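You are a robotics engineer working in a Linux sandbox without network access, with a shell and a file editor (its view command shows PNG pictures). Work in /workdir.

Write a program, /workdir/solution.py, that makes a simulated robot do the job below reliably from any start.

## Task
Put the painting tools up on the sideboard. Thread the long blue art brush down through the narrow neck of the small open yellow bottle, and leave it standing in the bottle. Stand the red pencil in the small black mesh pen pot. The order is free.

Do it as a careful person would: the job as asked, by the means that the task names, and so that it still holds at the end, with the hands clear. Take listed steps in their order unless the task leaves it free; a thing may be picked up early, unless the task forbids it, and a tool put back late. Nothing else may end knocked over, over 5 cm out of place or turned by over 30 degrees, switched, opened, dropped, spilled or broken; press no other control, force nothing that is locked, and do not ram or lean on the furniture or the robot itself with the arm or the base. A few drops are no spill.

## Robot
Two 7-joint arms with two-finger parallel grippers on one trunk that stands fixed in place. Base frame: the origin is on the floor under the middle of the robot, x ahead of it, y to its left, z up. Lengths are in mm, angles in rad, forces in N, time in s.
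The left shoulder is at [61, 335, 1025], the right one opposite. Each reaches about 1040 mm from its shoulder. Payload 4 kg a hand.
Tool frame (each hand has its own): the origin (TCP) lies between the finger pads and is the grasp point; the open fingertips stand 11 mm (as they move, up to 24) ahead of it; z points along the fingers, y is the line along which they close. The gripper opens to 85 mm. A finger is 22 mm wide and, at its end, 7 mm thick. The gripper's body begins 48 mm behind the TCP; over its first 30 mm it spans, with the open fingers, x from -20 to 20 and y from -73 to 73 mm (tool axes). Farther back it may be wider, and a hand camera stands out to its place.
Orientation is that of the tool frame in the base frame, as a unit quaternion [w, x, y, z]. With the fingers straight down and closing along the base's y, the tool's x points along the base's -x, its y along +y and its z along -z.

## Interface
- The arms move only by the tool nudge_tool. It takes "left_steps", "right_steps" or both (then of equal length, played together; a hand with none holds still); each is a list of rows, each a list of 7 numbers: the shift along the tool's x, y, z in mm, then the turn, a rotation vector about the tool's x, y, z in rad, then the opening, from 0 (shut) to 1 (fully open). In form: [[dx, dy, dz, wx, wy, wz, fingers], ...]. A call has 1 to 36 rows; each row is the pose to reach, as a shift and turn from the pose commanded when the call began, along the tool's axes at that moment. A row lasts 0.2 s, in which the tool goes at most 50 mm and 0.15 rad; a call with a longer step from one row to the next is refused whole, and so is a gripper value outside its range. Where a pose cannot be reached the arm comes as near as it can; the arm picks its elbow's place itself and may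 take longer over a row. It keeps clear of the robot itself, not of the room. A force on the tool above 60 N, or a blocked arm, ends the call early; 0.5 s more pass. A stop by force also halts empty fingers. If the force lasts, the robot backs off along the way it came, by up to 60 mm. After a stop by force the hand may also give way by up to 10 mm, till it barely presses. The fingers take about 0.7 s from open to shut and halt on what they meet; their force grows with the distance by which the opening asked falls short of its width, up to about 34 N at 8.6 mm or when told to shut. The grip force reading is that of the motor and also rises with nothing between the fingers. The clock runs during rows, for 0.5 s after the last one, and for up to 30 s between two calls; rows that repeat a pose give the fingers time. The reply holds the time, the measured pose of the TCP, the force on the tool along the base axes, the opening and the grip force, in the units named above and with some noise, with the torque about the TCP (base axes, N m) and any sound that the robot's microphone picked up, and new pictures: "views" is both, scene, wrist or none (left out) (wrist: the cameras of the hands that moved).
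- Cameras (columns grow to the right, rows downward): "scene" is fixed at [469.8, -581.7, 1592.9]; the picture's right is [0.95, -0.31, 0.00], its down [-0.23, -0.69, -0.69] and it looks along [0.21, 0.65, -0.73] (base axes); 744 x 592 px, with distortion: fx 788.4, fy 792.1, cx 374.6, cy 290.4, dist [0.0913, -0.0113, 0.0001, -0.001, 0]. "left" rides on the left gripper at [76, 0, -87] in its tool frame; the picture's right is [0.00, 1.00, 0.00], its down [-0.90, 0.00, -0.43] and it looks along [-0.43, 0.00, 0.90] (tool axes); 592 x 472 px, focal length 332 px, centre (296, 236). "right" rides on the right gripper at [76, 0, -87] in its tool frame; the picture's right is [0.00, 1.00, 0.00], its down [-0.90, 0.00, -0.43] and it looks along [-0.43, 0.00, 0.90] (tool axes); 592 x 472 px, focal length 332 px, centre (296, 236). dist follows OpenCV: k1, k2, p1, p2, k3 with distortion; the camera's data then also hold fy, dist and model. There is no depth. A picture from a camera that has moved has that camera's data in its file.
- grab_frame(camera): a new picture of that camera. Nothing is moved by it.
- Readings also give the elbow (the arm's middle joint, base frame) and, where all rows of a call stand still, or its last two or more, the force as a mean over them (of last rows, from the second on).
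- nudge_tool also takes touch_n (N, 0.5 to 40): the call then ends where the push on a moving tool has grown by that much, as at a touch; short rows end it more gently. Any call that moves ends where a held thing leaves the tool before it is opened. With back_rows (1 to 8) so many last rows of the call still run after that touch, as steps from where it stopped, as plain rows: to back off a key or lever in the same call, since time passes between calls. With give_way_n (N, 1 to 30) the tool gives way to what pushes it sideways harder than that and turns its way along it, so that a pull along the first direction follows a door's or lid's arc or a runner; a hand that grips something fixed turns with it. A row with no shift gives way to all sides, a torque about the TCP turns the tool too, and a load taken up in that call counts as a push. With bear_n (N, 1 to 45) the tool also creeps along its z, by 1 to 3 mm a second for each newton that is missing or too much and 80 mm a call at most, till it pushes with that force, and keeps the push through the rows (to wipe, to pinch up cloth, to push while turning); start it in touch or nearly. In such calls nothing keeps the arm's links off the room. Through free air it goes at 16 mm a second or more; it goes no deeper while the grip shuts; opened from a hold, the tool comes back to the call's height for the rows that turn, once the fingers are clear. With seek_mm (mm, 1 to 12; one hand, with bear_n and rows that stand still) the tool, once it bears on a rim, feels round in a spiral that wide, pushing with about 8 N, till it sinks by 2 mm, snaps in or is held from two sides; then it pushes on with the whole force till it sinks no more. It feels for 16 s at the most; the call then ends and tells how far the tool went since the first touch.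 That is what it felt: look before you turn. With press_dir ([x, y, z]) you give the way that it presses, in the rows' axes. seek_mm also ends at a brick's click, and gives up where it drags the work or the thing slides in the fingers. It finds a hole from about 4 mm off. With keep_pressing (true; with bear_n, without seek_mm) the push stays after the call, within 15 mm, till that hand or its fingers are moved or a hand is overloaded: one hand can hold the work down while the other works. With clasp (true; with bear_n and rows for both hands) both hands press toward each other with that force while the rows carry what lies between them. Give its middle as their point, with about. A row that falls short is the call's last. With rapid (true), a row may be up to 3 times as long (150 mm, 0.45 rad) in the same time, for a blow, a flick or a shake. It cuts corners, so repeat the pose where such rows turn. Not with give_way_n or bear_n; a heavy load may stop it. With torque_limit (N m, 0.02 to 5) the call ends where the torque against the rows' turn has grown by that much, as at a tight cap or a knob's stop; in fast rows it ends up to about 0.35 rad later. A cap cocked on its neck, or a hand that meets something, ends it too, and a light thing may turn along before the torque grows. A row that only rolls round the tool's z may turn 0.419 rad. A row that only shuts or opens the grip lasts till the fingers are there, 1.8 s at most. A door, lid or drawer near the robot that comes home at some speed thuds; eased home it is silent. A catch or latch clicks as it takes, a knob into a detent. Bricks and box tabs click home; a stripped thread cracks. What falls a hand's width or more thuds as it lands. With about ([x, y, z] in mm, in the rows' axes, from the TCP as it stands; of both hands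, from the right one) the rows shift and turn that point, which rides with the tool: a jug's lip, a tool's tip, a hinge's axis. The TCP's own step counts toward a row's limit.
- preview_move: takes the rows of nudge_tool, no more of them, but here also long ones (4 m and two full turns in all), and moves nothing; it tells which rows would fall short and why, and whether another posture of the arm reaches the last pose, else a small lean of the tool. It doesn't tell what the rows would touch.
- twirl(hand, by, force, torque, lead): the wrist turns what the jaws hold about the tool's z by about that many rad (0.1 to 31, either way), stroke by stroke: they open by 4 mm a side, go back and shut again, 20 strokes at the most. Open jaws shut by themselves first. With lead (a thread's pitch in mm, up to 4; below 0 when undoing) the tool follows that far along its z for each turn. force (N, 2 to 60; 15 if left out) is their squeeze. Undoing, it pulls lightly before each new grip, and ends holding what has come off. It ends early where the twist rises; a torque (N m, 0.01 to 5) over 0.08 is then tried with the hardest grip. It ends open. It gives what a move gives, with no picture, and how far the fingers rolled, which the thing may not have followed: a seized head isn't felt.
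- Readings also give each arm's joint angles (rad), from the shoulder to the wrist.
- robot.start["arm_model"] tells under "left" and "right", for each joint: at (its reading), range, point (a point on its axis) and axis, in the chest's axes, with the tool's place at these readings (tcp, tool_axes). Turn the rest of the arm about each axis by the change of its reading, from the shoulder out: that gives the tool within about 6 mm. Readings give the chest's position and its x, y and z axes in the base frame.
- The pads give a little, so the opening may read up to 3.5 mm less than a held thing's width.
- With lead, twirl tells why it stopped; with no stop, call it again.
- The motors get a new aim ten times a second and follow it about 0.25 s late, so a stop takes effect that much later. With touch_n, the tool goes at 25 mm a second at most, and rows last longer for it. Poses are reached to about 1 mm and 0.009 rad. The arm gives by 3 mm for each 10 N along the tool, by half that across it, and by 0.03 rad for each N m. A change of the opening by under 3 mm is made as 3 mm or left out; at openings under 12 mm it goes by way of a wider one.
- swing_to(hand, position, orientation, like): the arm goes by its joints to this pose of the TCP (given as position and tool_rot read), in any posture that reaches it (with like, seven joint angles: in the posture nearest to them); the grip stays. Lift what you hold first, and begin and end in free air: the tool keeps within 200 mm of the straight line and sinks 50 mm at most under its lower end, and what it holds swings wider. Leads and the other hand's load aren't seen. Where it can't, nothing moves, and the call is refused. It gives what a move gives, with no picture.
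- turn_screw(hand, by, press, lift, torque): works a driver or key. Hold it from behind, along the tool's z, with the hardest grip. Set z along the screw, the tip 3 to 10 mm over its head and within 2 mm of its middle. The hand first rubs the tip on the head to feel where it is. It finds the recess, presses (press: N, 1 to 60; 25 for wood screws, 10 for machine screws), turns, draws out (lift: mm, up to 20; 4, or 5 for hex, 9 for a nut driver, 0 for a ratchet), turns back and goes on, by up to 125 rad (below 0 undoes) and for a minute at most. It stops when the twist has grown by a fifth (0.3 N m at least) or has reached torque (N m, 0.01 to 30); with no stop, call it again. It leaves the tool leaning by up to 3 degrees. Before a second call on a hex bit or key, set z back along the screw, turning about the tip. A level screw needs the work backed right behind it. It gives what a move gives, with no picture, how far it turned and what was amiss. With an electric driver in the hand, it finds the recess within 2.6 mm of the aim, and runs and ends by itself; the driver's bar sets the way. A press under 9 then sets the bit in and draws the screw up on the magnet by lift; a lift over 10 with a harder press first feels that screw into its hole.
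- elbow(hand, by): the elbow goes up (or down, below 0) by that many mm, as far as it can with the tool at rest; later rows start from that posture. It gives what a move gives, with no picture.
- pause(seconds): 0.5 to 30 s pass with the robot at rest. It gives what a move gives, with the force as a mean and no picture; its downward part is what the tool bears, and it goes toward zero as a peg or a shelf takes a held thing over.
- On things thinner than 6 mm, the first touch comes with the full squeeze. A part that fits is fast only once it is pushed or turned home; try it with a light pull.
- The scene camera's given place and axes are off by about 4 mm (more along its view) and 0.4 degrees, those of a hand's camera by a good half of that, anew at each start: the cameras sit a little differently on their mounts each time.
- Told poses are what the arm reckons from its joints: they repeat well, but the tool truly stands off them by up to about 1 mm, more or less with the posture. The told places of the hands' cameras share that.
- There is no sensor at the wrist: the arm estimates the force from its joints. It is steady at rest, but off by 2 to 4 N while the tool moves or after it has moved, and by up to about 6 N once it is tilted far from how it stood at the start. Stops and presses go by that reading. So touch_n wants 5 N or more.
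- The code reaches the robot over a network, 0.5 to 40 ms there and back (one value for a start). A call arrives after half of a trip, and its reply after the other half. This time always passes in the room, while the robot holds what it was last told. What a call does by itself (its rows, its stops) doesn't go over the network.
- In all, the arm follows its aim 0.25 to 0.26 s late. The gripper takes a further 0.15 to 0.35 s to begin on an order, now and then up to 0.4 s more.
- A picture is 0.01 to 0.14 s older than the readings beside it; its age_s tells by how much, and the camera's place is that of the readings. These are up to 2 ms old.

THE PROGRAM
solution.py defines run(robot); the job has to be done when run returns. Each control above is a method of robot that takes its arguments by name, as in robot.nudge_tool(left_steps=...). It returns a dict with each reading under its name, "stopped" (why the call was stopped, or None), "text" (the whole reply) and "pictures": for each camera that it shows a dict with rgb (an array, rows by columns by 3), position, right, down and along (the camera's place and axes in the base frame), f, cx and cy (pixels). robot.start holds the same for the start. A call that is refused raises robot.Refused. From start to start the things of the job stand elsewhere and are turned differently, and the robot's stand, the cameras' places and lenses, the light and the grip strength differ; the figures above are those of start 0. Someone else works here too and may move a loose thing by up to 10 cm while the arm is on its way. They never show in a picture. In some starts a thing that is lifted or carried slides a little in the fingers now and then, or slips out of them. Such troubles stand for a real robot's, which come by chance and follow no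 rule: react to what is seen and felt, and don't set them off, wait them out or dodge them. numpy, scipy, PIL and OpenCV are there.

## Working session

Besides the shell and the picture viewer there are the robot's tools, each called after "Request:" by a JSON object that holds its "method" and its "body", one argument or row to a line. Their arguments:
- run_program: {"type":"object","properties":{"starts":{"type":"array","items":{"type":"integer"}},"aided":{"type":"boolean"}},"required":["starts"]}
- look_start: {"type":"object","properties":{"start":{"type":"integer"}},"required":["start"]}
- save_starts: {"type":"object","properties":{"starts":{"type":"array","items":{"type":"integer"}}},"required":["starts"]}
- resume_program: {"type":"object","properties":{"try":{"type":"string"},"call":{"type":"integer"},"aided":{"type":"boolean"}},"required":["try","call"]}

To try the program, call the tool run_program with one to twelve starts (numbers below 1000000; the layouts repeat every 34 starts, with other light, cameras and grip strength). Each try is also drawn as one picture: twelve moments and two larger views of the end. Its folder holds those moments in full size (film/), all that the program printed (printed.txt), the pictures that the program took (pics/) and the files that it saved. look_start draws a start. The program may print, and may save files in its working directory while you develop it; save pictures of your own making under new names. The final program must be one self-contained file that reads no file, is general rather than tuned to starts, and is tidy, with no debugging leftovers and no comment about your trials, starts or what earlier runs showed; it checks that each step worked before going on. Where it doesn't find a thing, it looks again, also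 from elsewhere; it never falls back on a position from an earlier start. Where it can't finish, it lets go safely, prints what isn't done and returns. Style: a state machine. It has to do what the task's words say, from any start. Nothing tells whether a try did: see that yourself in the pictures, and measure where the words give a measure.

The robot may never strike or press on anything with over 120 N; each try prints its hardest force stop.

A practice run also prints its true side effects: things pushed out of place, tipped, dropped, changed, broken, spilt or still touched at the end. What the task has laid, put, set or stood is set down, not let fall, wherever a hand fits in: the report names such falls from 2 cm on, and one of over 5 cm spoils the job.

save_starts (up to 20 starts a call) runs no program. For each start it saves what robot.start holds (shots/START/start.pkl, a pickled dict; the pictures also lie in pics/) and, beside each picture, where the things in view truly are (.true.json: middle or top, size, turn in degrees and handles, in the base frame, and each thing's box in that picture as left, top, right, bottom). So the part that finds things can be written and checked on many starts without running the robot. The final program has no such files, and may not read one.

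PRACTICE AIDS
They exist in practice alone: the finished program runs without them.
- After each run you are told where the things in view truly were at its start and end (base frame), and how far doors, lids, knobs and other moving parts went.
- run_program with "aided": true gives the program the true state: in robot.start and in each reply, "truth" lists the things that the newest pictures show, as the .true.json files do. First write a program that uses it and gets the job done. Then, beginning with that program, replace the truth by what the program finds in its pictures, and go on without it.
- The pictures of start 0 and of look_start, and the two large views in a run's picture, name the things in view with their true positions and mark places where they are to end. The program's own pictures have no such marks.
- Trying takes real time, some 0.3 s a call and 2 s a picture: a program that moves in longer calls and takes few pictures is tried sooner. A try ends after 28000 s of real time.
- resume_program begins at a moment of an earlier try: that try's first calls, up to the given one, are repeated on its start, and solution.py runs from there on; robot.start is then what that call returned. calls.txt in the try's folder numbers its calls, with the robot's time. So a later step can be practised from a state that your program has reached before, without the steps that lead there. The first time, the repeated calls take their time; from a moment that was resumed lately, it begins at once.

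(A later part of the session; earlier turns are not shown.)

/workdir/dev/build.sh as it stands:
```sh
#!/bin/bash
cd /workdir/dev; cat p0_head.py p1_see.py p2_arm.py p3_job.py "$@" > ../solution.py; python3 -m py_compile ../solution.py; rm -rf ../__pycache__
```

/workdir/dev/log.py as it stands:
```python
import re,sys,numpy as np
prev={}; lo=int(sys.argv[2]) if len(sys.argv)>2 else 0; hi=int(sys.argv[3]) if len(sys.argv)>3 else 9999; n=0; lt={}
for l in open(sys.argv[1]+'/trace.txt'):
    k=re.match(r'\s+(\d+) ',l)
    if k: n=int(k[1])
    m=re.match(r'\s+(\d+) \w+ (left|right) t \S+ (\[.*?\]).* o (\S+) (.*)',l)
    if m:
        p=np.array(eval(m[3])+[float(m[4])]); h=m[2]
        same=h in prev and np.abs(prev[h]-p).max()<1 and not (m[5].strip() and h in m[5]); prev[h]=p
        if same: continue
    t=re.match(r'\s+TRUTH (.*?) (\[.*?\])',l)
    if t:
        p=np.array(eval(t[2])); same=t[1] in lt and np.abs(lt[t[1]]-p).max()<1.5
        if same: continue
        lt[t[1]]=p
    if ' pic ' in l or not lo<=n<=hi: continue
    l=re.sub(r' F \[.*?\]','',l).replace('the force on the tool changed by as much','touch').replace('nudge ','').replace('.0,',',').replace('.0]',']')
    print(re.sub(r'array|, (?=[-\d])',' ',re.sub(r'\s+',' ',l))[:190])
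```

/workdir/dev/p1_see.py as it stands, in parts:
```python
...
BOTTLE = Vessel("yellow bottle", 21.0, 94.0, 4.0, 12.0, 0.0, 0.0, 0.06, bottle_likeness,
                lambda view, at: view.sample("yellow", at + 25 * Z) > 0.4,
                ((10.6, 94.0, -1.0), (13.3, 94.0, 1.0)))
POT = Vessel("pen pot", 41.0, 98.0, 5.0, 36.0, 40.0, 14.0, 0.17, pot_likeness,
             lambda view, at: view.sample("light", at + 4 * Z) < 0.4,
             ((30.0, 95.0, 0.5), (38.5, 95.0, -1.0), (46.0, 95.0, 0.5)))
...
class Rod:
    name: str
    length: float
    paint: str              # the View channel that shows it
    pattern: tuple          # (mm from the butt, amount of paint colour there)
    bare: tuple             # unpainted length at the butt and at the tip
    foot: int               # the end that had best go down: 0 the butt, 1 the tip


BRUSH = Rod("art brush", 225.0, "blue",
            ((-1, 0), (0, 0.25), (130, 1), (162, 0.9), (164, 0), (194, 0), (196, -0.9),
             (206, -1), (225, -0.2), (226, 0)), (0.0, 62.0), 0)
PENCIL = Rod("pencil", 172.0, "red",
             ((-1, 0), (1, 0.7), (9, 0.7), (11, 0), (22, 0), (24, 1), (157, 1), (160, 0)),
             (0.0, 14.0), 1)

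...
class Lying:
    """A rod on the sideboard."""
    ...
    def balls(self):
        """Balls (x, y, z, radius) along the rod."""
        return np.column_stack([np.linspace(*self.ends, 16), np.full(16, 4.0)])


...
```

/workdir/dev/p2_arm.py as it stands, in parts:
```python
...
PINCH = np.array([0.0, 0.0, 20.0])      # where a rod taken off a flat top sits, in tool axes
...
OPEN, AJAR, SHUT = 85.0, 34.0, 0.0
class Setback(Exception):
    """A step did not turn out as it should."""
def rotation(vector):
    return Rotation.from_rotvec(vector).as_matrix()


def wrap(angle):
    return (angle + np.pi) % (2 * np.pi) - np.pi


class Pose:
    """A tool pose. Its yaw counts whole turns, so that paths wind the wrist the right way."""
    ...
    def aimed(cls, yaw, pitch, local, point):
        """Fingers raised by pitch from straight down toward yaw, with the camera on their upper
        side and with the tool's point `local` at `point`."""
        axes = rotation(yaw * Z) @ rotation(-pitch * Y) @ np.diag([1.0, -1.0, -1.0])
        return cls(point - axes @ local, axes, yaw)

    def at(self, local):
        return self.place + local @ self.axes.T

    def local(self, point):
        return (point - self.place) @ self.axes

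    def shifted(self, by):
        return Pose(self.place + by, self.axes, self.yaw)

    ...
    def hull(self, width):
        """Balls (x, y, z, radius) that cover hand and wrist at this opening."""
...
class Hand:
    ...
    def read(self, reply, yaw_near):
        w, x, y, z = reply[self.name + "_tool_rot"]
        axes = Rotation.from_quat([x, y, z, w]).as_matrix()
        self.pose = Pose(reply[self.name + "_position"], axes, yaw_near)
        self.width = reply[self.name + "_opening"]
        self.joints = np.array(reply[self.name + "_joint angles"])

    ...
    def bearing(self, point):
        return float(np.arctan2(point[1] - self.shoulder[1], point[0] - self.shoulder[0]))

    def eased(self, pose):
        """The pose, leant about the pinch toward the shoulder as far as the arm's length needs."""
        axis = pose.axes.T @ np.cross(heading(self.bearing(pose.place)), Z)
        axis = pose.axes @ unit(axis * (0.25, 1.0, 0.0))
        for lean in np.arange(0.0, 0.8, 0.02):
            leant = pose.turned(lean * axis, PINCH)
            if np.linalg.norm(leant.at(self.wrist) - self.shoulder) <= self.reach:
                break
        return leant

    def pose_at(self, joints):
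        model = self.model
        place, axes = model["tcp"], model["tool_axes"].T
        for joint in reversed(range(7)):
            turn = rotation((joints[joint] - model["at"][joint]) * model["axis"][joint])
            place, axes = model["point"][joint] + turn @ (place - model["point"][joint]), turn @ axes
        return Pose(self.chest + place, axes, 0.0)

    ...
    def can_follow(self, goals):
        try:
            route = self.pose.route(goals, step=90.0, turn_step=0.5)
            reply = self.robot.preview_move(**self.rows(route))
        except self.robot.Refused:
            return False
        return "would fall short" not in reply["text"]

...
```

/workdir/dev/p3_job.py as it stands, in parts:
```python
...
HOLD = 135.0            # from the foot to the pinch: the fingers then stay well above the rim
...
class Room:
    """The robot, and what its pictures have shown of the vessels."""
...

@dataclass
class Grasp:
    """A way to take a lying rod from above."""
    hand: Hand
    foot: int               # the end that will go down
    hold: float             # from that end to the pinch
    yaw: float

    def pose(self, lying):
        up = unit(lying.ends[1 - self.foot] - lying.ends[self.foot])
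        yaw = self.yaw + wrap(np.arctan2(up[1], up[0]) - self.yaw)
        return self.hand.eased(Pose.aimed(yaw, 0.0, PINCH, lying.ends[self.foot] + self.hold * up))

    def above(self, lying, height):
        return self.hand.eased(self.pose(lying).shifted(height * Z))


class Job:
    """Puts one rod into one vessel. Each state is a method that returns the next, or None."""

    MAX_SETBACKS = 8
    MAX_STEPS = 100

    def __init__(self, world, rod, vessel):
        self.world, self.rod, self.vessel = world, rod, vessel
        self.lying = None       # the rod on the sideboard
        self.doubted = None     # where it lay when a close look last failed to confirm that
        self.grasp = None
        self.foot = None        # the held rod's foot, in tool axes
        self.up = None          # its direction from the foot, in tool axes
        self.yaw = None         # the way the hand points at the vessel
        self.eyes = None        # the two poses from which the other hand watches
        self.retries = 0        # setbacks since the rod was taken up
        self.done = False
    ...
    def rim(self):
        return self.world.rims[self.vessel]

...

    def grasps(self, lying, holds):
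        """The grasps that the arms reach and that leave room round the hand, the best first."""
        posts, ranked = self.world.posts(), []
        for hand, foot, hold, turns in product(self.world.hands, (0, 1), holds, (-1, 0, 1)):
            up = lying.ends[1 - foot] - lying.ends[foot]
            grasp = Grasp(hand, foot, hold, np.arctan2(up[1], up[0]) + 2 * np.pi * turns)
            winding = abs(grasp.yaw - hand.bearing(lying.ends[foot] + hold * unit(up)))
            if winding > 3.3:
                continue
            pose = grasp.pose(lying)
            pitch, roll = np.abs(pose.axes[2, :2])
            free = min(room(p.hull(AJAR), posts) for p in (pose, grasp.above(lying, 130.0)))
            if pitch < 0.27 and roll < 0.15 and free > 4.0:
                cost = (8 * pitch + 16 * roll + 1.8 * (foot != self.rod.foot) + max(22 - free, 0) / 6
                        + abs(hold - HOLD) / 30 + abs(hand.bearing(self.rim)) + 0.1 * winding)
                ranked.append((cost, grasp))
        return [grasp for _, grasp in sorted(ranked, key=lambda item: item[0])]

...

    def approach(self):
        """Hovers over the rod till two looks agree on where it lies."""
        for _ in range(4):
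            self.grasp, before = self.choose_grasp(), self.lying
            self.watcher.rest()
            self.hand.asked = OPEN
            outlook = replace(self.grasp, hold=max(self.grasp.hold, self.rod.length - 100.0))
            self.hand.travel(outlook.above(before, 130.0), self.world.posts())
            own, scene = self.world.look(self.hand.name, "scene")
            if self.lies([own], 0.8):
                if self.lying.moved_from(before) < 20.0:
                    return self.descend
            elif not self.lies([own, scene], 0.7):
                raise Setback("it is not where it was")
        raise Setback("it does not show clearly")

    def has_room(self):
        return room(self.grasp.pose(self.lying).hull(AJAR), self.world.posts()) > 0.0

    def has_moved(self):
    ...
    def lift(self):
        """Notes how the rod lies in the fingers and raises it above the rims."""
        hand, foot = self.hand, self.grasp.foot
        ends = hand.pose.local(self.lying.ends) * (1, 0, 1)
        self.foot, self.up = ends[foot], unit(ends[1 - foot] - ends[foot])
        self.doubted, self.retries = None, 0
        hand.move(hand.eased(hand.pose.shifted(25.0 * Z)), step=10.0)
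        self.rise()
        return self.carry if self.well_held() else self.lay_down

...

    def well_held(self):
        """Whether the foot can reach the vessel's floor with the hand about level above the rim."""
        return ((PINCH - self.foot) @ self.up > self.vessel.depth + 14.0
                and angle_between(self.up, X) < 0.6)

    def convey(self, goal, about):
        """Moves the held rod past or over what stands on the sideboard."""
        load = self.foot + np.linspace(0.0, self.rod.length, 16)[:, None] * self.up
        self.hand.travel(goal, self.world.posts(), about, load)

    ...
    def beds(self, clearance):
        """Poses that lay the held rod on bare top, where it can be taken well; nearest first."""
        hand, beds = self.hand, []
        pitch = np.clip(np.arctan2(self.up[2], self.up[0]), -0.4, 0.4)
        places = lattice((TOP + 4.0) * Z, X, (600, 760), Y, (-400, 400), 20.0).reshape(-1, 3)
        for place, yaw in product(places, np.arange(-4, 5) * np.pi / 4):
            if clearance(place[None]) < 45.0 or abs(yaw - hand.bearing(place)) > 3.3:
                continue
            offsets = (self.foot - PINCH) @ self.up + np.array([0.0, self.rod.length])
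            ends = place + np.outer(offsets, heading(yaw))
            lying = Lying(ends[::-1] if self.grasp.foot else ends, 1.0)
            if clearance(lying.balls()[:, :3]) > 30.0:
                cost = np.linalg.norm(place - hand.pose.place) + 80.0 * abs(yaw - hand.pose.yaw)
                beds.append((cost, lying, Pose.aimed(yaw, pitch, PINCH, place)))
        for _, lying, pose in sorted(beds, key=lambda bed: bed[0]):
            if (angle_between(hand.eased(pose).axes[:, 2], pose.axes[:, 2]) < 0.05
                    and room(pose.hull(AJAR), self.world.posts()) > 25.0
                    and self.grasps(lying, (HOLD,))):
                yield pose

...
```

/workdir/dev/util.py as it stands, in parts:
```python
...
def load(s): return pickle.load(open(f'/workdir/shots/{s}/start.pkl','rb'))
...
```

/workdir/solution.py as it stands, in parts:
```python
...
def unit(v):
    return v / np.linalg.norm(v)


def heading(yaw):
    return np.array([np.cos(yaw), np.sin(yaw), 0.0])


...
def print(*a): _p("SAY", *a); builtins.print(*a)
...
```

Request:
{"method": "run_program", "body": {
  "starts": [6,9,11,12,13,14,15,16,17,19,20,21],
  "aided": true
}}

```text
start 6: the program ran to its end; ended at 190 s after 117 calls; force stops 0; side effects: none; picture: runs/008_start6/film.png
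truly, at the start (base frame, mm): pencil middle [680.0, -220.0, 804.0], turned 0.0 degrees; pen pot middle [750.0, -320.0, 849.0], turned 0.0 degrees; art brush middle [700.0, 70.0, 805.0], turned 0.0 degrees; gum bottle middle [720.0, -80.0, 847.0], turned 0.0 degrees; index card middle [620.0, 200.0, 800.0], turned -86.0 degrees; sponge middle [630.0, -500.0, 816.0]; rubber stamp middle [640.0, 360.0, 839.0], turned -80.0 degrees
truly, at the end (base frame, mm): pencil middle [779.0, -310.0, 889.0], turned -164.0 degrees; pen pot middle [750.0, -320.0, 849.0], turned 0.0 degrees; art brush middle [727.0, -87.0, 916.0], turned -43.0 degrees; gum bottle middle [719.0, -80.0, 847.0], turned 0.0 degrees; rubber stamp middle [640.0, 360.0, 839.0], turned -80.0 degrees; index card middle [620.0, 200.0, 800.0], turned -86.0 degrees; spray bottle trigger middle [844.0, -506.0, 1025.0], turned to -0.0 degrees (shut 0.0, open 20.0); sponge middle [630.0, -500.0, 816.0]; ink pad middle [790.0, 360.0, 808.0], turned -90.0 degrees
truly, parts that move: spray bottle trigger turns from 0 (shut) to 20 (open) degrees: -0 at the start, -0 to -0 on the way, -0 at the end; top sideboard drawer slides from 0 (shut) to 308 (open) mm: 0 at the start, 0 to 0 on the way, 0 at the end; right sideboard door turns from 0 (shut) to 108 (open) degrees: 0 at the start, 0 to 0 on the way, 0 at the end; middle sideboard drawer slides from 0 (shut) to 308 (open) mm: 0 at the start, 0 to 0 on the way, 0 at the end
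Done: the pencil stands in the pen pot.
Done: the art brush stands in the yellow bottle.

start 9: the program ran to its end; ended at 157 s after 136 calls; force stops 0; side effects: none; picture: runs/008_start9/film.png
truly, at the start (base frame, mm): pencil middle [680.0, -170.0, 804.0], turned 0.0 degrees; pen pot middle [750.0, -270.0, 849.0], turned 0.0 degrees; art brush middle [700.0, 120.0, 805.0], turned 0.0 degrees; gum bottle middle [720.0, -30.0, 847.0], turned 0.0 degrees; index card middle [620.0, 250.0, 800.0], turned -86.0 degrees
truly, at the end (base frame, mm): pencil middle [779.0, -259.0, 889.0], turned -154.0 degrees; pen pot middle [750.0, -270.0, 849.0], turned 0.0 degrees; art brush middle [788.0, -14.0, 805.0], turned -20.0 degrees; gum bottle middle [720.0, -30.0, 847.0], turned 0.0 degrees; index card middle [620.0, 250.0, 800.0], turned -86.0 degrees; rubber stamp middle [640.0, 410.0, 839.0], turned -80.0 degrees; spray bottle trigger middle [844.0, -456.0, 1025.0], turned to -0.0 degrees (shut 0.0, open 20.0); sponge middle [630.0, -450.0, 816.0]
truly, parts that move: spray bottle trigger turns from 0 (shut) to 20 (open) degrees: -0 at the start, -0 to -0 on the way, -0 at the end; top sideboard drawer slides from 0 (shut) to 308 (open) mm: 0 at the start, 0 to 0 on the way, 0 at the end; right sideboard door turns from 0 (shut) to 108 (open) degrees: 0 at the start, 0 to 0 on the way, 0 at the end; middle sideboard drawer slides from 0 (shut) to 308 (open) mm: 0 at the start, 0 to 0 on the way, 0 at the end
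The art brush: it left the fingers.
The art brush: there is no way to take hold of it.
The art brush: there is no way to take hold of it.
The art brush: there is no way to take hold of it.
The art brush: there is no way to take hold of it.
The art brush: there is no way to take hold of it.
The art brush: there is no way to take hold of it.
The art brush: there is no way to take hold of it.
The art brush: there is no way to take hold of it.
The art brush: there is no way to take hold of it.
The art brush: there is no way to take hold of it.
The art brush: there is no way to take hold of it.
The art brush: there is no way to take hold of it.
The art brush: there is no way to take hold of it.
The art brush: there is no way to take hold of it.
The art brush: there is no way to take hold of it.
The art brush: there is no way to take hold of it.
The art brush: there is no way to take hold of it.
Done: the pencil stands in the pen pot.
Not done: the art brush does not stand in the yellow bottle.

start 11: the program ran to its end; ended at 263 s after 166 calls; force stops 0; side effects: none; picture: runs/008_start11/film.png
truly, at the start (base frame, mm): pencil middle [680.0, -220.0, 804.0], turned 0.0 degrees; pen pot middle [750.0, -320.0, 849.0], turned 0.0 degrees; art brush middle [700.0, 70.0, 805.0], turned 0.0 degrees; gum bottle middle [720.0, -80.0, 847.0], turned 0.0 degrees; index card middle [620.0, 200.0, 800.0], turned -86.0 degrees; rubber stamp middle [640.0, 360.0, 839.0], turned -80.0 degrees
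truly, at the end (base frame, mm): pencil middle [780.0, -312.0, 889.0], turned -165.0 degrees; pen pot middle [750.0, -320.0, 849.0], turned 0.0 degrees; art brush middle [728.0, -88.0, 914.0], turned -42.0 degrees; gum bottle middle [720.0, -79.0, 847.0], turned 0.0 degrees; rubber stamp middle [640.0, 360.0, 839.0], turned -80.0 degrees; index card middle [620.0, 200.0, 800.0], turned -86.0 degrees; spray bottle trigger middle [844.0, -506.0, 1025.0], turned to -0.0 degrees (shut 0.0, open 20.0); sponge middle [630.0, -500.0, 816.0]; ink pad middle [790.0, 360.0, 808.0], turned -90.0 degrees
truly, parts that move: spray bottle trigger turns from 0 (shut) to 20 (open) degrees: -0 at the start, -0 to -0 on the way, -0 at the end; top sideboard drawer slides from 0 (shut) to 308 (open) mm: 0 at the start, 0 to 0 on the way, 0 at the end; right sideboard door turns from 0 (shut) to 108 (open) degrees: 0 at the start, 0 to 0 on the way, 0 at the end; middle sideboard drawer slides from 0 (shut) to 308 (open) mm: 0 at the start, 0 to 0 on the way, 0 at the end
The pencil: the right arm refused a move: it found no way there; nothing moved.
The pencil: it left the fingers.
The pencil: it left the fingers.
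Done: the pencil stands in the pen pot.
Done: the art brush stands in the yellow bottle.

start 12: the program ran to its end; ended at 195 s after 129 calls; force stops 0; side effects: none; picture: runs/008_start12/film.png
truly, at the start (base frame, mm): pencil middle [680.0, -70.0, 804.0], turned 0.0 degrees; pen pot middle [750.0, -170.0, 849.0], turned 0.0 degrees; art brush middle [700.0, 220.0, 805.0], turned 0.0 degrees; gum bottle middle [720.0, 70.0, 847.0], turned 0.0 degrees; sponge middle [630.0, -350.0, 816.0]; index card middle [620.0, 350.0, 800.0], turned -86.0 degrees
truly, at the end (base frame, mm): pencil middle [776.0, -154.0, 889.0], turned -152.0 degrees; pen pot middle [750.0, -171.0, 849.0], turned 0.0 degrees; art brush middle [727.0, 64.0, 916.0], turned -37.0 degrees; gum bottle middle [720.0, 71.0, 847.0], turned 0.0 degrees; spray bottle trigger middle [844.0, -356.0, 1025.0], turned to -0.0 degrees (shut 0.0, open 20.0); sponge middle [630.0, -350.0, 816.0]; index card middle [620.0, 350.0, 800.0], turned -86.0 degrees; rubber stamp middle [640.0, 510.0, 839.0], turned -80.0 degrees; spray bottle middle [850.0, -320.0, 935.0], turned 80.0 degrees
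truly, parts that move: spray bottle trigger turns from 0 (shut) to 20 (open) degrees: -0 at the start, -0 to -0 on the way, -0 at the end; top sideboard drawer slides from 0 (shut) to 308 (open) mm: 0 at the start, 0 to 0 on the way, 0 at the end; right sideboard door turns from 0 (shut) to 108 (open) degrees: 0 at the start, 0 to 0 on the way, 0 at the end; middle sideboard drawer slides from 0 (shut) to 308 (open) mm: 0 at the start, 0 to 0 on the way, 0 at the end
Done: the pencil stands in the pen pot.
Done: the art brush stands in the yellow bottle.

start 13: the program ran to its end; ended at 194 s after 121 calls; force stops 0; side effects: none; picture: runs/008_start13/film.png
truly, at the start (base frame, mm): pencil middle [680.0, -120.0, 804.0], turned 0.0 degrees; pen pot middle [750.0, -220.0, 849.0], turned 0.0 degrees; art brush middle [700.0, 170.0, 805.0], turned 0.0 degrees; gum bottle middle [720.0, 20.0, 847.0], turned 0.0 degrees; index card middle [620.0, 300.0, 800.0], turned -86.0 degrees
truly, at the end (base frame, mm): pencil middle [778.0, -208.0, 889.0], turned -156.0 degrees; pen pot middle [750.0, -220.0, 849.0], turned 0.0 degrees; art brush middle [727.0, 15.0, 916.0], turned -34.0 degrees; gum bottle middle [720.0, 21.0, 847.0], turned 0.0 degrees; index card middle [620.0, 300.0, 800.0], turned -86.0 degrees; spray bottle trigger middle [844.0, -406.0, 1025.0], turned to -0.0 degrees (shut 0.0, open 20.0); sponge middle [630.0, -400.0, 816.0]; rubber stamp middle [640.0, 460.0, 839.0], turned -80.0 degrees; spray bottle middle [850.0, -370.0, 935.0], turned 80.0 degrees
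truly, parts that move: spray bottle trigger turns from 0 (shut) to 20 (open) degrees: -0 at the start, -0 to -0 on the way, -0 at the end; top sideboard drawer slides from 0 (shut) to 308 (open) mm: 0 at the start, 0 to 0 on the way, 0 at the end; right sideboard door turns from 0 (shut) to 108 (open) degrees: 0 at the start, 0 to 0 on the way, 0 at the end; middle sideboard drawer slides from 0 (shut) to 308 (open) mm: 0 at the start, 0 to 0 on the way, 0 at the end
Done: the pencil stands in the pen pot.
Done: the art brush stands in the yellow bottle.

start 14: the program ran to its end; ended at 220 s after 142 calls; force stops 0; side effects: none; picture: runs/008_start14/film.png
truly, at the start (base frame, mm): pencil middle [680.0, -120.0, 804.0], turned 0.0 degrees; pen pot middle [750.0, -220.0, 849.0], turned 0.0 degrees; art brush middle [700.0, 170.0, 805.0], turned 0.0 degrees; gum bottle middle [720.0, 20.0, 847.0], turned 0.0 degrees; index card middle [620.0, 300.0, 800.0], turned -86.0 degrees; sponge middle [630.0, -400.0, 816.0]
truly, at the end (base frame, mm): pencil middle [777.0, -204.0, 888.0], turned -143.0 degrees; pen pot middle [751.0, -220.0, 849.0], turned 0.0 degrees; art brush middle [728.0, 14.0, 916.0], turned -34.0 degrees; gum bottle middle [720.0, 20.0, 847.0], turned 0.0 degrees; index card middle [620.0, 300.0, 800.0], turned -86.0 degrees; spray bottle trigger middle [844.0, -406.0, 1025.0], turned to -0.0 degrees (shut 0.0, open 20.0); sponge middle [630.0, -400.0, 816.0]; rubber stamp middle [640.0, 460.0, 839.0], turned -80.0 degrees; spray bottle middle [850.0, -370.0, 935.0], turned 80.0 degrees
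truly, parts that move: spray bottle trigger turns from 0 (shut) to 20 (open) degrees: -0 at the start, -0 to -0 on the way, -0 at the end; top sideboard drawer slides from 0 (shut) to 308 (open) mm: 0 at the start, 0 to 0 on the way, 0 at the end; right sideboard door turns from 0 (shut) to 108 (open) degrees: 0 at the start, 0 to 0 on the way, 0 at the end; middle sideboard drawer slides from 0 (shut) to 308 (open) mm: 0 at the start, 0 to 0 on the way, 0 at the end
The pencil: it left the fingers.
Done: the pencil stands in the pen pot.
Done: the art brush stands in the yellow bottle.

start 15: the program ran to its end; ended at 224 s after 141 calls; force stops 0; side effects: none; picture: runs/008_start15/film.png
truly, at the start (base frame, mm): pencil middle [680.0, -120.0, 804.0], turned 0.0 degrees; pen pot middle [750.0, -220.0, 849.0], turned 0.0 degrees; art brush middle [700.0, 170.0, 805.0], turned 0.0 degrees; gum bottle middle [720.0, 20.0, 847.0], turned 0.0 degrees; index card middle [620.0, 300.0, 800.0], turned -86.0 degrees
truly, at the end (base frame, mm): pencil middle [777.0, -206.0, 889.0], turned -155.0 degrees; pen pot middle [750.0, -220.0, 849.0], turned 0.0 degrees; art brush middle [725.0, 14.0, 916.0], turned -46.0 degrees; gum bottle middle [718.0, 21.0, 847.0], turned 0.0 degrees; index card middle [620.0, 300.0, 800.0], turned -86.0 degrees; spray bottle trigger middle [844.0, -406.0, 1025.0], turned to -0.0 degrees (shut 0.0, open 20.0); sponge middle [630.0, -400.0, 816.0]; rubber stamp middle [640.0, 460.0, 839.0], turned -80.0 degrees; spray bottle middle [850.0, -370.0, 935.0], turned 80.0 degrees
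truly, parts that move: spray bottle trigger turns from 0 (shut) to 20 (open) degrees: -0 at the start, -0 to -0 on the way, -0 at the end; top sideboard drawer slides from 0 (shut) to 308 (open) mm: 0 at the start, 0 to 0 on the way, 0 at the end; right sideboard door turns from 0 (shut) to 108 (open) degrees: 0 at the start, 0 to 0 on the way, 0 at the end; middle sideboard drawer slides from 0 (shut) to 308 (open) mm: 0 at the start, 0 to 0 on the way, 0 at the end
The pencil: it left the fingers.
Done: the pencil stands in the pen pot.
Done: the art brush stands in the yellow bottle.

start 16: the program ran to its end; ended at 231 s after 157 calls; force stops 0; side effects: none; picture: runs/008_start16/film.png
truly, at the start (base frame, mm): pencil middle [680.0, -120.0, 804.0], turned 0.0 degrees; pen pot middle [750.0, -220.0, 849.0], turned 0.0 degrees; art brush middle [700.0, 170.0, 805.0], turned 0.0 degrees; gum bottle middle [720.0, 20.0, 847.0], turned 0.0 degrees; sponge middle [630.0, -400.0, 816.0]
truly, at the end (base frame, mm): pencil middle [778.0, -206.0, 889.0], turned -153.0 degrees; pen pot middle [750.0, -219.0, 849.0], turned 0.0 degrees; art brush middle [727.0, 16.0, 916.0], turned -29.0 degrees; gum bottle middle [720.0, 19.0, 847.0], turned 0.0 degrees; index card middle [620.0, 300.0, 800.0], turned -86.0 degrees; spray bottle trigger middle [844.0, -406.0, 1025.0], turned to -0.0 degrees (shut 0.0, open 20.0); sponge middle [630.0, -400.0, 816.0]; rubber stamp middle [640.0, 460.0, 839.0], turned -80.0 degrees; spray bottle middle [850.0, -370.0, 935.0], turned 80.0 degrees
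truly, parts that move: spray bottle trigger turns from 0 (shut) to 20 (open) degrees: -0 at the start, -0 to -0 on the way, -0 at the end; top sideboard drawer slides from 0 (shut) to 308 (open) mm: 0 at the start, 0 to 0 on the way, 0 at the end; right sideboard door turns from 0 (shut) to 108 (open) degrees: 0 at the start, 0 to 0 on the way, 0 at the end; middle sideboard drawer slides from 0 (shut) to 308 (open) mm: 0 at the start, 0 to 0 on the way, 0 at the end
The art brush: it left the fingers.
Done: the pencil stands in the pen pot.
Done: the art brush stands in the yellow bottle.

start 17: the program ran to its end; ended at 187 s after 117 calls; force stops 0; side effects: none; picture: runs/008_start17/film.png
truly, at the start (base frame, mm): pencil middle [680.0, -120.0, 804.0], turned 0.0 degrees; pen pot middle [750.0, -220.0, 849.0], turned 0.0 degrees; art brush middle [700.0, 170.0, 805.0], turned 0.0 degrees; gum bottle middle [720.0, 20.0, 847.0], turned 0.0 degrees; index card middle [620.0, 300.0, 800.0], turned -86.0 degrees
truly, at the end (base frame, mm): pencil middle [778.0, -204.0, 888.0], turned -142.0 degrees; pen pot middle [752.0, -220.0, 849.0], turned 0.0 degrees; art brush middle [727.0, 15.0, 916.0], turned -38.0 degrees; gum bottle middle [720.0, 21.0, 847.0], turned 0.0 degrees; index card middle [620.0, 300.0, 800.0], turned -86.0 degrees; spray bottle trigger middle [844.0, -406.0, 1025.0], turned to -0.0 degrees (shut 0.0, open 20.0); sponge middle [630.0, -400.0, 816.0]; rubber stamp middle [640.0, 460.0, 839.0], turned -80.0 degrees; spray bottle middle [850.0, -370.0, 935.0], turned 80.0 degrees
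truly, parts that move: spray bottle trigger turns from 0 (shut) to 20 (open) degrees: -0 at the start, -0 to -0 on the way, -0 at the end; top sideboard drawer slides from 0 (shut) to 308 (open) mm: 0 at the start, 0 to 0 on the way, 0 at the end; right sideboard door turns from 0 (shut) to 108 (open) degrees: 0 at the start, 0 to 0 on the way, 0 at the end; middle sideboard drawer slides from 0 (shut) to 308 (open) mm: 0 at the start, 0 to 0 on the way, 0 at the end
Done: the pencil stands in the pen pot.
Done: the art brush stands in the yellow bottle.

start 19: the program ran to its end; ended at 220 s after 152 calls; force stops 0; side effects: none; picture: runs/008_start19/film.png
truly, at the start (base frame, mm): pencil middle [680.0, -120.0, 804.0], turned 0.0 degrees; pen pot middle [750.0, -220.0, 849.0], turned 0.0 degrees; art brush middle [700.0, 170.0, 805.0], turned 0.0 degrees; gum bottle middle [720.0, 20.0, 847.0], turned 0.0 degrees
truly, at the end (base frame, mm): pencil middle [778.0, -207.0, 889.0], turned 26.0 degrees; pen pot middle [750.0, -220.0, 849.0], turned 0.0 degrees; art brush middle [727.0, 16.0, 916.0], turned -35.0 degrees; gum bottle middle [720.0, 21.0, 847.0], turned 0.0 degrees; index card middle [620.0, 300.0, 800.0], turned -86.0 degrees; spray bottle trigger middle [844.0, -406.0, 1025.0], turned to -0.0 degrees (shut 0.0, open 20.0); sponge middle [630.0, -400.0, 816.0]; rubber stamp middle [640.0, 460.0, 839.0], turned -80.0 degrees; spray bottle middle [850.0, -370.0, 935.0], turned 80.0 degrees
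truly, parts that move: spray bottle trigger turns from 0 (shut) to 20 (open) degrees: -0 at the start, -0 to -0 on the way, -0 at the end; top sideboard drawer slides from 0 (shut) to 308 (open) mm: 0 at the start, 0 to 0 on the way, 0 at the end; middle sideboard drawer slides from 0 (shut) to 308 (open) mm: 0 at the start, 0 to 0 on the way, 0 at the end
The pencil: there is no way to take hold of it.
The pencil: the left arm fell short.
Done: the pencil stands in the pen pot.
Done: the art brush stands in the yellow bottle.

start 20: the program ran to its end; ended at 188 s after 117 calls; force stops 0; side effects: none; picture: runs/008_start20/film.png
truly, at the start (base frame, mm): pencil middle [680.0, -120.0, 804.0], turned 0.0 degrees; pen pot middle [750.0, -220.0, 849.0], turned 0.0 degrees; art brush middle [700.0, 170.0, 805.0], turned 0.0 degrees; gum bottle middle [720.0, 20.0, 847.0], turned 0.0 degrees
truly, at the end (base frame, mm): pencil middle [778.0, -208.0, 889.0], turned -154.0 degrees; pen pot middle [750.0, -220.0, 849.0], turned 0.0 degrees; art brush middle [727.0, 13.0, 916.0], turned -41.0 degrees; gum bottle middle [720.0, 20.0, 847.0], turned 0.0 degrees; index card middle [620.0, 300.0, 800.0], turned -86.0 degrees; spray bottle trigger middle [844.0, -406.0, 1025.0], turned to -0.0 degrees (shut 0.0, open 20.0); sponge middle [630.0, -400.0, 816.0]; rubber stamp middle [640.0, 460.0, 839.0], turned -80.0 degrees; spray bottle middle [850.0, -370.0, 935.0], turned 80.0 degrees
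truly, parts that move: spray bottle trigger turns from 0 (shut) to 20 (open) degrees: -0 at the start, -0 to -0 on the way, -0 at the end; top sideboard drawer slides from 0 (shut) to 308 (open) mm: 0 at the start, 0 to 0 on the way, 0 at the end; right sideboard door turns from 0 (shut) to 108 (open) degrees: 0 at the start, 0 to 0 on the way, 0 at the end; middle sideboard drawer slides from 0 (shut) to 308 (open) mm: 0 at the start, 0 to 0 on the way, 0 at the end
Done: the pencil stands in the pen pot.
Done: the art brush stands in the yellow bottle.

start 21: the program ran to its end; ended at 188 s after 117 calls; force stops 0; side effects: none; picture: runs/008_start21/film.png
truly, at the start (base frame, mm): pencil middle [680.0, -170.0, 804.0], turned 0.0 degrees; pen pot middle [750.0, -270.0, 849.0], turned 0.0 degrees; art brush middle [700.0, 120.0, 805.0], turned 0.0 degrees; gum bottle middle [720.0, -30.0, 847.0], turned 0.0 degrees
truly, at the end (base frame, mm): pencil middle [779.0, -261.0, 889.0], turned -160.0 degrees; pen pot middle [751.0, -269.0, 849.0], turned 0.0 degrees; art brush middle [729.0, -39.0, 914.0], turned -41.0 degrees; gum bottle middle [720.0, -30.0, 847.0], turned 0.0 degrees; index card middle [620.0, 250.0, 800.0], turned -86.0 degrees; rubber stamp middle [640.0, 410.0, 839.0], turned -80.0 degrees; spray bottle trigger middle [844.0, -456.0, 1025.0], turned to -0.0 degrees (shut 0.0, open 20.0); sponge middle [630.0, -450.0, 816.0]
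truly, parts that move: spray bottle trigger turns from 0 (shut) to 20 (open) degrees: -0 at the start, -0 to -0 on the way, -0 at the end; top sideboard drawer slides from 0 (shut) to 308 (open) mm: 0 at the start, 0 to 0 on the way, 0 at the end; right sideboard door turns from 0 (shut) to 108 (open) degrees: 0 at the start, 0 to 0 on the way, 0 at the end; middle sideboard drawer slides from 0 (shut) to 308 (open) mm: 0 at the start, 0 to 0 on the way, 0 at the end
Done: the pencil stands in the pen pot.
Done: the art brush stands in the yellow bottle.
```

```bash
cd /workdir; python3 dev/sum.py runs/008* | cut -c1-420; for s in 9 11 14 15 16; do grep -B7 "SAY.*left the fingers" runs/008_start$s/trace.txt | grep -e "TRUTH" -e "held thing" | grep -v " o 8[45]"| cut -c1-150|tail -3; echo; done; grep -h "held thing" runs/008_start9/calls.txt runs/008_start9/trace.txt | head -2
```

```text
008_start11 loc <0 The pencil: the right arm refused a move: it found no way there; nothing moved.> rec PICK <22 The pencil: it left the fingers.> rec PICK <46 The pencil: it left the fingers.> rec PICK PUT (0.96) PICK PUT (1.00) chk (1.00) chk (1.00)
     t 262.4 n 166 elbow 336 529 1154 q5 1.7 [('pen', '80', '[803.0, 974.0]'), ('art', '74', '[804.0, 1023.0]')]
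008_start12 PICK PUT (0.96) loc app des {66 art brush moved [58 33  0]} app des pin lif PUT (1.00) chk (1.00) chk (1.00)
     t 193.9 n 129 elbow 335 485 1157 q5 1.5 [('pen', '79', '[803.0, 974.0]'), ('art', '83', '[804.0, 1028.0]')]
008_start13 PICK PUT (0.96) PICK PUT (1.00) chk (1.00) chk (1.00)
     t 193.2 n 121 elbow 337 473 1207 q5 1.6 [('pen', '80', '[803.0, 974.0]'), ('art', '83', '[804.0, 1028.0]')]
008_start14 PICK car <22 The pencil: it left the fingers.> rec PICK PUT (0.92) PICK PUT (1.00) chk (1.00) chk (1.00)
     t 219.0 n 142 elbow 341 510 1208 q5 1.5 [('pen', '80', '[803.0, 974.0]'), ('art', '82', '[804.0, 1028.0]')]
008_start15 PICK <21 The pencil: it left the fingers.> rec PICK PUT (0.92) PICK PUT (1.00) chk (1.00) chk (1.00)
     t 222.9 n 141 elbow 343 481 1210 q5 1.5 [('pen', '80', '[803.0, 974.0]'), ('art', '84', '[804.0, 1029.0]')]
008_start16 loc app des pin {14 pencil moved [-65  50   0]} app des pin lif PUT (0.96) PICK <93 The art brush: it left the fingers.> rec PICK PUT (1.00) chk (1.00) chk (1.00)
     t 229.6 n 157 elbow 337 460 1164 q5 1.5 [('pen', '80', '[803.0, 974.0]'), ('art', '84', '[804.0, 1029.0]')]
008_start17 PICK PUT (0.92) PICK PUT (1.00) chk (1.00) chk (1.00)
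     t 186.2 n 117 elbow 336 478 1210 q5 1.5 [('pen', '80', '[803.0, 974.0]'), ('art', '84', '[804.0, 1029.0]')]
008_start19 loc app des {11 pencil moved [ 90 -14   0]} app <18 The pencil: there is no way to take hold of it.> rec loc app des pin app des pin lif PUT (0.96) <83 The pencil: the left arm fell short.> rec loc (0.92) PICK PUT (1.00) chk (1.00) chk (1.00)
     t 219.1 n 152 elbow 335 387 1127 q5 1.5 [('pen', '79', '[804.0, 974.0]'), ('art', '84', '[804.0, 1029.0]')]
008_start20 PICK PUT (0.96) PICK PUT (1.00) chk (1.00) chk (1.00)
     t 186.4 n 117 elbow 337 488 1207 q5 1.5 [('pen', '80', '[803.0, 974.0]'), ('art', '83', '[804.0, 1028.0]')]
008_start21 PICK PUT (1.00) PICK PUT (1.00) chk (1.00) chk (1.00)
     t 187.1 n 117 elbow 334 485 1186 q5 1.7 [('pen', '79', '[803.0, 974.0]'), ('art', '75', '[804.0, 1023.0]')]
008_start6 PICK PUT (0.96) PICK PUT (1.00) chk (1.00) chk (1.00)
     t 189.2 n 117 elbow 335 541 1158 q5 1.7 [('pen', '80', '[803.0, 974.0]'), ('art', '80', '[804.0, 1027.0]')]
008_start9 PICK PUT (0.92) PICK car <78 The art brush: it left the fingers.> rec loc app <85 The art brush: there is no way to take hold of it.> rec loc app <88 The art brush: there is no way to take hold of it.> rec loc app <91 The art brush: there is no way to take hold of it.> rec loc app <94 The art brush: there is no way to take hold of it.> rec loc app <97 The art brush: there is no way to take hold of it.> rec
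     t 135.8 n 136 elbow 335 506 1190 q5 1.6 [('pen', '81', '[803.0, 975.0]'), ('art', '0', '[800.0, 810.0]')]
      TRUTH art brush [700.0, 121.0, 933.0] 0.0 2 [924.0, 942.0]
    78 nudge left t 126.1 [721.7, 3.2, 1058.5] q [0.8, 0.5, 0.4, 1.6, 0.6, -0.0, -0.8] el [219, 178, 1384] F [0.4, 0.9, 0.8] o 0.0 stopped in row 12 (
      TRUTH art brush [788.0, -14.0, 806.0] -20.0 3 [800.0, 811.0]

      TRUTH pencil [680.0, -222.0, 829.0] 1.0 19 [824.0, 834.0]
    46 nudge right t 71.5 [633.7, -221.5, 941.2] q [0.1, 0.7, -0.2, 1.1, 0.1, 1.3, 2.9] el [342, -306, 1336] F [-0.3, -0.2, 1.0] o 0.0 stopped in row 
      TRUTH pencil [681.0, -222.0, 804.0] 1.0 18 [799.0, 809.0]

      TRUTH pencil [680.0, -118.0, 933.0] 0.0 0 [929.0, 936.0]
    22 nudge right t 37.4 [631.6, -118.0, 952.5] q [0.4, 0.8, 0.1, 1.0, -0.1, 1.4, 2.5] el [339, -219, 1319] F [0.8, 1.6, -1.7] o 0.0 stopped in row 4
      TRUTH pencil [682.0, -128.0, 804.0] -7.0 18 [799.0, 809.0]

      TRUTH pencil [680.0, -119.0, 829.0] 0.0 3 [825.0, 834.0]
    21 nudge right t 36.4 [630.4, -119.2, 952.9] q [0.4, 0.8, 0.0, 1.0, 0.0, 1.4, 2.8] el [343, -232, 1320] F [0.5, 0.9, -0.1] o 0.0 stopped in row 7 
      TRUTH pencil [681.0, -121.0, 804.0] 0.0 18 [799.0, 809.0]

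      TRUTH art brush [700.0, 170.0, 830.0] 0.0 1 [825.0, 835.0]
    93 nudge left t 137.6 [722.1, 170.4, 920.0] q [0.2, 1.1, -0.1, 0.5, 0.1, 1.6, -0.3] el [420, 260, 1232] F [1.4, 0.1, 0.9] o 0.0 stopped in row 5 (
      TRUTH art brush [730.0, 169.0, 805.0] 1.0 18 [799.0, 811.0]

    78 nudge left t 126.1 [721.7, 3.2, 1058.5] q [0.8, 0.5, 0.4, 1.6, 0.6, -0.0, -0.8] el [219, 178, 1384] F [0.4, 0.9, 0.8] o 0.0 stopped in row 12 (left hand): the held thing left the tool; the commanded pose is now the heard: thud
    78 nudge right t 126.1 [510.2, -274.8, 1159.5] q [-0.0, -0.2, -0.0, 2.1, -0.5, 0.5, 0.6] el [-28, -333, 1436] F [0.9, 0.8, 0.8] o 84.8 stopped in row 12 (left hand): the held thing left the tool; the commanded pose is now the heard: thud
```

```bash
cd /workdir; python3 dev/log.py runs/008_start19 12 86 | grep -v -e nearest -e find_raised -e TRUTH | cut -c1-260 | awk 'NR<22 || /low|rel|ver|SAY| 7[0-9] | 8[0-9] /' | cut -c1-200; head -c 1500 runs/008_start11/trace.txt | tail -12 | cut -c1-160
```

```text
 find_lying ([[665.4 -131.8], [837.4 -132.4]] 0.79) 
 14 right t 27.2 [635.5 -118.9 954.3] q [0.4 0.8 0 0.9 -0 1.4 2.8] el [345 -228 1317] o 34.4 
STATE pencil approach 
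 16 right t 28.7 [634.6 -117.5 953.9] q [0.4 0.8 0 0.9 -0 1.4 2.8] el [345 -227 1317] o 85.1 
 find_lying ([[689.2 -132], [861.2 -132.3]] 0.97) 
SAY The pencil: there is no way to take hold of it. 
STATE pencil recover 
STATE pencil locate 
 19 right t 31.2 [633.9 -117.2 1100.4] q [0.4 0.8 0 0.4 -0 1.9 2.8] el [351 -227 1311] o 85.1 
 20 swing right t 38.2 [510.1 -275 1160.2] q [-0 -0.2 0 2.1 -0.5 0.5 0.6] el [-28 -333 1436] o 85.1 
 standing_fit 0.0 
 find_lying ([[681 -130], [853 -130.7]] 0.99) 
 find_lying ([[683 -135], [855 -135]] 0.99) 
 find_lying ([[685.2 -136.2], [857.2 -136.4]] 0.98) 
STATE pencil approach 
 24 preview left hand would fall short: row 7 (row 7: joint 4 at its end (1 is at the shoulder); short by 10.0 mm and 0.052 rad; another posture of the arm reaches the last pose) 
 26 right t 43.4 [825.1 -132.6 951.2] q [0.3 1.1 -0.1 0.4 0.2 1.3 -0.3] el [418 -237 1225] o 85.1 
 find_lying ([[682.9 -135.4], [854.9 -135.8]] 0.99) 
STATE pencil descend 
 29 right t 45.7 [828 -135.6 869] q [0.3 1.2 -0.1 0.4 0.1 1.3 -0.3] el [444 -236 1170] o 34.4 
 find_lying ([[685 -135.4], [857 -136.2]] 0.95) 
 61 left t 86.2 [568.2 -123.6 1003.7] q [1.3 0.7 0.5 2 -0.4 -0.7 -0.1] el [145 87 1357] o 85.1 
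STATE pencil lower 
 71 right t 100.8 [741.8 -226 964.1] q [0.4 1.3 0.7 1.9 0.1 -1.9 -0.6] el [439 -189 1140] o 6.8 
 72 right t 105.6 [742.8 -225.6 951] q [0.4 1.3 0.6 1.9 0.1 -2 -0.6] el [444 -191 1127] o 6.8 stopped in row 21 (right hand): touch as was asked; the 
 74 left t 108.1 [669.8 -31.2 1004.4] q [0.5 0.8 0.4 1.6 1.2 -1.2 -0.9] el [334 204 1318] o 85.1 
STATE pencil release 
 76 right t 110.5 [765.4 -213.6 953.5] q [0.4 1.2 0.7 1.9 0.2 -1.7 -0.7] el [423 -176 1173] o 6.8 
 77 right t 111.8 [765.4 -213.6 953.4] q [0.4 1.2 0.7 1.9 0.2 -1.7 -0.7] el [423 -176 1173] o 16.0 
 78 right t 113.1 [765.4 -213.6 953.4] q [0.4 1.2 0.7 1.9 0.2 -1.7 -0.7] el [423 -176 1173] o 34.0 
 79 right t 114.8 [690.3 -252.5 945.4] q [0.4 1.2 0.7 2.1 0.3 -2 -0.6] el [436 -198 1161] o 34.0 
STATE pencil verify 
 81 left t 117.2 [568.4 -124.5 1003.8] q [1.5 0.8 0.9 2 -0.1 -0.6 -0.6] el [86 32 1321] o 85.1 
 83 left t 118.7 [568.2 -124 1077.6] q [1.6 0.6 1 2 -0.1 -0.4 -0.5] el [69 82 1365] o 85.1 
SAY The pencil: the left arm fell short. 
STATE pencil recover 
 85 right t 121.4 [615.4 -291.2 937.1] q [-0.1 1.1 0.3 2.3 0.7 -2 -0] el [440 -373 1201] o 34.0 
 86 left t 122.3 [568.3 -123.5 1099.5] q [1.6 0.6 1 1.9 -0.1 -0.3 -0.4] el [64 97 1375] o 85.1 
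    3 swing right t 12.3 [510.0, -274.7, 1160.1] q [-0.0, -0.2, 0.0, 2.1, -0.5, 0.5, 0.6] el [-28, -334, 1436] F [1.5, -0.7, 3.3] o 85.3 
    4 pic scene
    5 pic left
    6 pic right
       standing_fit 0.0
       find_lying ([[593.1, -223.8], [765.0, -222.4]], 0.98)
       find_lying ([[595.7, -220.7], [767.7, -220.4]], 0.98)
       find_lying ([[595.2, -219.4], [767.2, -218.7]], 0.98)
STATE pencil approach
    8 nudge left t 19.0 [510.4, 274.7, 1160.2] q [-0.0, -0.2, 0.0, 2.0, -0.5, 0.5, 0.6] el [-27, 334, 1436] F [-0.4, -0.2, 0.2] o 85.3 
    8 nudge right t 19.0 [602.4, -240.2, 1019.7] q [0.1, 0.7, 0.2, 0.9, -0.4, 1.7, 2.3] el [343, -299, 1334] F [-1.4, 0.6, 1.3] o 85.3 
    9 nu
```

```bash
cd /workdir/dev; python3 - <<'E'
s=open('p3_job.py').read()
a=s.index('@dataclass\nclass Grasp'); b=s.index('class Job:')
s=s[:a]+'''@dataclass
class Grasp:
    """A way to take a lying rod from above."""
    hand: Hand
    foot: int               # the end that will go down
    hold: float             # from that end to the pinch
    yaw: float              # about the hand's yaw, whole turns counted
    twist: float            # by how much the shutting fingers turn the rod
    pitch: float            # how the hand leans along the rod

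    def line(self, lying):
        """The point that is pinched and the rod's direction from its foot."""
        up = unit(lying.ends[1 - self.foot] - lying.ends[self.foot])
        return lying.ends[self.foot] + self.hold * up, up

    def pose(self, lying):
        point, up = self.line(lying)
        yaw = self.yaw + wrap(np.arctan2(up[1], up[0]) + self.twist - self.yaw)
        return self.hand.eased(Pose.aimed(yaw, self.pitch, PINCH, point))

    def above(self, lying, height):
        return self.hand.eased(self.pose(lying).shifted(height * Z))

    def turned(self, lying, part=1.0):
        """The rod as it lies when the fingers have turned it."""
        point, _ = self.line(lying)
        return Lying(point + (lying.ends - point) @ rotation(part * self.twist * Z).T, lying.fit)

    def room(self, lying, posts):
        return min(room(self.above(lying, height).hull(AJAR), posts) for height in (0.0, 40.0, 90.0))


'''+s[b:]
a=s.index('    def grasps(self'); b=s.index('    def approach(self)')
s=s[:a]+'''    def grasps(self, lying, holds, twists=(0.0,), pitches=(0.0,)):
        """The grasps that the arms reach and that leave room round the hand, the best first."""
        rod, posts, ranked = self.rod, self.world.posts(), []
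        for hand, foot, hold, twist, pitch in product(self.world.hands, (0, 1), holds, twists, pitches):
            if not rod.firm[0] <= (rod.length - hold if foot else hold) <= rod.firm[1]:
                continue
            grasp = Grasp(hand, foot, hold, 0.0, twist, pitch)
            point, up = grasp.line(lying)
            winding = wrap(np.arctan2(up[1], up[0]) + twist - hand.bearing(point))
            grasp.yaw = hand.bearing(point) + winding
            pose = grasp.pose(lying)
            tilt, roll = np.abs(pose.axes[2, :2])
            if tilt > 0.62 or roll > 0.15 or not hand.reaches(pose):
                continue
            if twist and min(room(grasp.turned(lying, part).balls(), posts) for part in (0.5, 1)) < 3.0:
                continue
            if (free := grasp.room(lying, posts)) > 4.0:
                up = unit((up @ pose.axes) * (1, 0, 1))
                cost = (8 * tilt + 16 * roll + 4 * abs(twist) + max(22 - free, 0) / 6
                        + abs(hold - HOLD) / 30 + 0.1 * abs(winding) + abs(hand.bearing(self.rim))
                        + (1.8 * rod.feet.index(foot) if self.usable(foot, hold, up) else 6.0))
                ranked.append((cost, grasp))
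                if abs(winding) > 2.8:
                    other_way = grasp.yaw - 2 * np.pi * np.sign(winding)
                    ranked.append((cost + 0.1, replace(grasp, yaw=other_way)))
        return sorted(ranked, key=lambda item: item[0])

    def choose_grasp(self):
        """A plain grasp if there is a good one, else the best of all that the arm can follow."""
        lying = self.lying
        ranked = [item for item in self.grasps(lying, (HOLD, HOLD - 12.0)) if item[0] < 4.0]
        for _ in range(2):
            for _, grasp in ranked[:12]:
                if grasp.hand.can_follow([grasp.above(lying, 130.0), grasp.pose(lying)]):
                    return grasp
            ranked = self.grasps(lying, np.arange(HOLD - 120.0, 220.0, 15.0),
                                 (0.0, -0.25, 0.25, -0.5, 0.5), (0.0, -0.3, 0.3, -0.55, 0.55))
        raise Setback("there is no way to take hold of it")

'''+s[b:]
s=s.replace('''        return room(self.grasp.pose(self.lying).hull(AJAR), self.world.posts()) > 0.0
''','''        return self.grasp.room(self.lying, self.world.posts()) > 0.0
''')
a=s.index('    def well_held'); b=s.index('    def convey')
s=s[:a]+'''    def usable(self, foot, hold, up):
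        """Whether a rod held so can reach the vessel's floor with the hand clear above the rim."""
        return foot in self.rod.feet and hold > self.vessel.depth + 16.0 and -0.55 < up[2] < 0.22

    def well_held(self):
        return self.usable(self.grasp.foot, (PINCH - self.foot) @ self.up, self.up)

'''+s[b:]
s=s.replace('''        ends = hand.pose.local(self.lying.ends) * (1, 0, 1)
''','''        ends = hand.pose.local(self.grasp.turned(self.lying).ends) * (1, 0, 1)
''')
s=s.replace('''                    and self.grasps(lying, (HOLD,))):''','''                    and any(cost < 4.0 for cost, _ in self.grasps(lying, (HOLD,)))):''')
open('p3_job.py','w').write(s)

s=open('p2_arm.py').read()
a=s.index('    def eased'); b=s.index('    def pose_at')
s=s[:a]+'''    def reaches(self, pose):
        return np.linalg.norm(pose.at(self.wrist) - self.shoulder) <= self.reach

    def eased(self, pose):
        """The pose, leant about the pinch toward the shoulder as far as the arm's length needs."""
        if self.reaches(pose):
            return pose
        axis = pose.axes.T @ np.cross(heading(self.bearing(pose.place)), Z)
        turns = np.outer(np.arange(0.02, 0.8, 0.02), pose.axes @ unit(axis * (0.25, 1.0, 0.0)))
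        wrists = pose.at(PINCH) + rotation(turns) @ pose.axes @ (self.wrist - PINCH)
        excess = np.maximum(np.linalg.norm(wrists - self.shoulder, axis=1) - self.reach, 0.0)
        return pose.turned(turns[excess.argmin()], PINCH)

'''+s[b:]
open('p2_arm.py','w').write(s)

s=open('p1_see.py').read()
s=s.replace('''    foot: int               # the end that had best go down: 0 the butt, 1 the tip
''','''    firm: tuple             # from where to where, in mm from the butt, it can be pinched
    feet: tuple             # the ends that it may stand on, the better first: 0 butt, 1 tip
''')
s=s.replace("(0.0, 62.0), 0)","(0.0, 62.0), (45.0, 185.0), (0,))").replace("(0.0, 14.0), 1)","(0.0, 14.0), (12.0, 152.0), (1, 0))")
open('p1_see.py','w').write(s)
E
./build.sh; cat > t_grasp.py <<'E'
import sys,pickle,time
exec(open('/workdir/solution.py').read().split('# ---- DEV ONLY')[0])
class R: start=pickle.load(open('/workdir/shots/0/start.pkl','rb'))
w=Room(R); rng=np.random.default_rng(int(sys.argv[1]))
for h in w.hands: h.can_follow=lambda g: True
for rod,ves in ((BRUSH,BOTTLE),(PENCIL,POT)):
    n=0;res=[];T=0
    while n<25:
        sh=np.array([rng.choice([0,0,0,50]),rng.choice([-100,-50,0,0,50,100]),0])
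        w.rims={BOTTLE:np.array([720,20,894.])+sh,POT:np.array([750,-220,898.])+sh}
        w.filled={POT:PENCIL} if rod is BRUSH else {}
        c=w.rims[ves]*(1,1,0)+[rng.uniform(-130,130),rng.uniform(-100,130),804]; d=heading(rng.uniform(-np.pi,np.pi))
        l=Lying(np.array([c-d*rod.length/2,c+d*rod.length/2]),1)
        if room(l.balls(),[(r,v.radius) for v,r in w.rims.items()])<0 or l.ends[:,0].max()>950+sh[0]: continue
        n+=1; j=Job(w,rod,ves); j.lying=l; t=time.time()
        try:
            g=j.choose_grasp(); p=g.pose(l); up=unit((g.line(l)[1]@p.axes)*(1,0,1))
            res.append('ok' if j.usable(g.foot,g.hold,up) else 'lay')
        except Setback: res.append('NONE'); print(rod.name,c.round(),sh,round(np.degrees(np.arctan2(d[1],d[0]))),'gap',round(room(l.balls(),w.posts())))
        T=max(T,time.time()-t)
    print(rod.name,{k:res.count(k) for k in set(res)},'max s',round(T,1))
E
for i in 1 2 3 4; do python3 t_grasp.py $i > /tmp/g$i & done; wait; cat /tmp/g[1-4]; nproc
```

```text
art brush {'lay': 5, 'ok': 20} max s 2.3
pencil {'lay': 3, 'ok': 22} max s 1.5
art brush [840. -65. 804.] [50  0  0] -113 gap -4
art brush {'NONE': 1, 'ok': 18, 'lay': 6} max s 2.1
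pencil {'ok': 21, 'lay': 4} max s 1.8
art brush {'lay': 5, 'ok': 20} max s 2.2
pencil {'lay': 1, 'ok': 24} max s 1.5
art brush {'ok': 19, 'lay': 6} max s 2.5
pencil [ 846. -163.  804.] [ 50 100   0] -161 gap 10
pencil {'ok': 17, 'lay': 7, 'NONE': 1} max s 1.7
2
```

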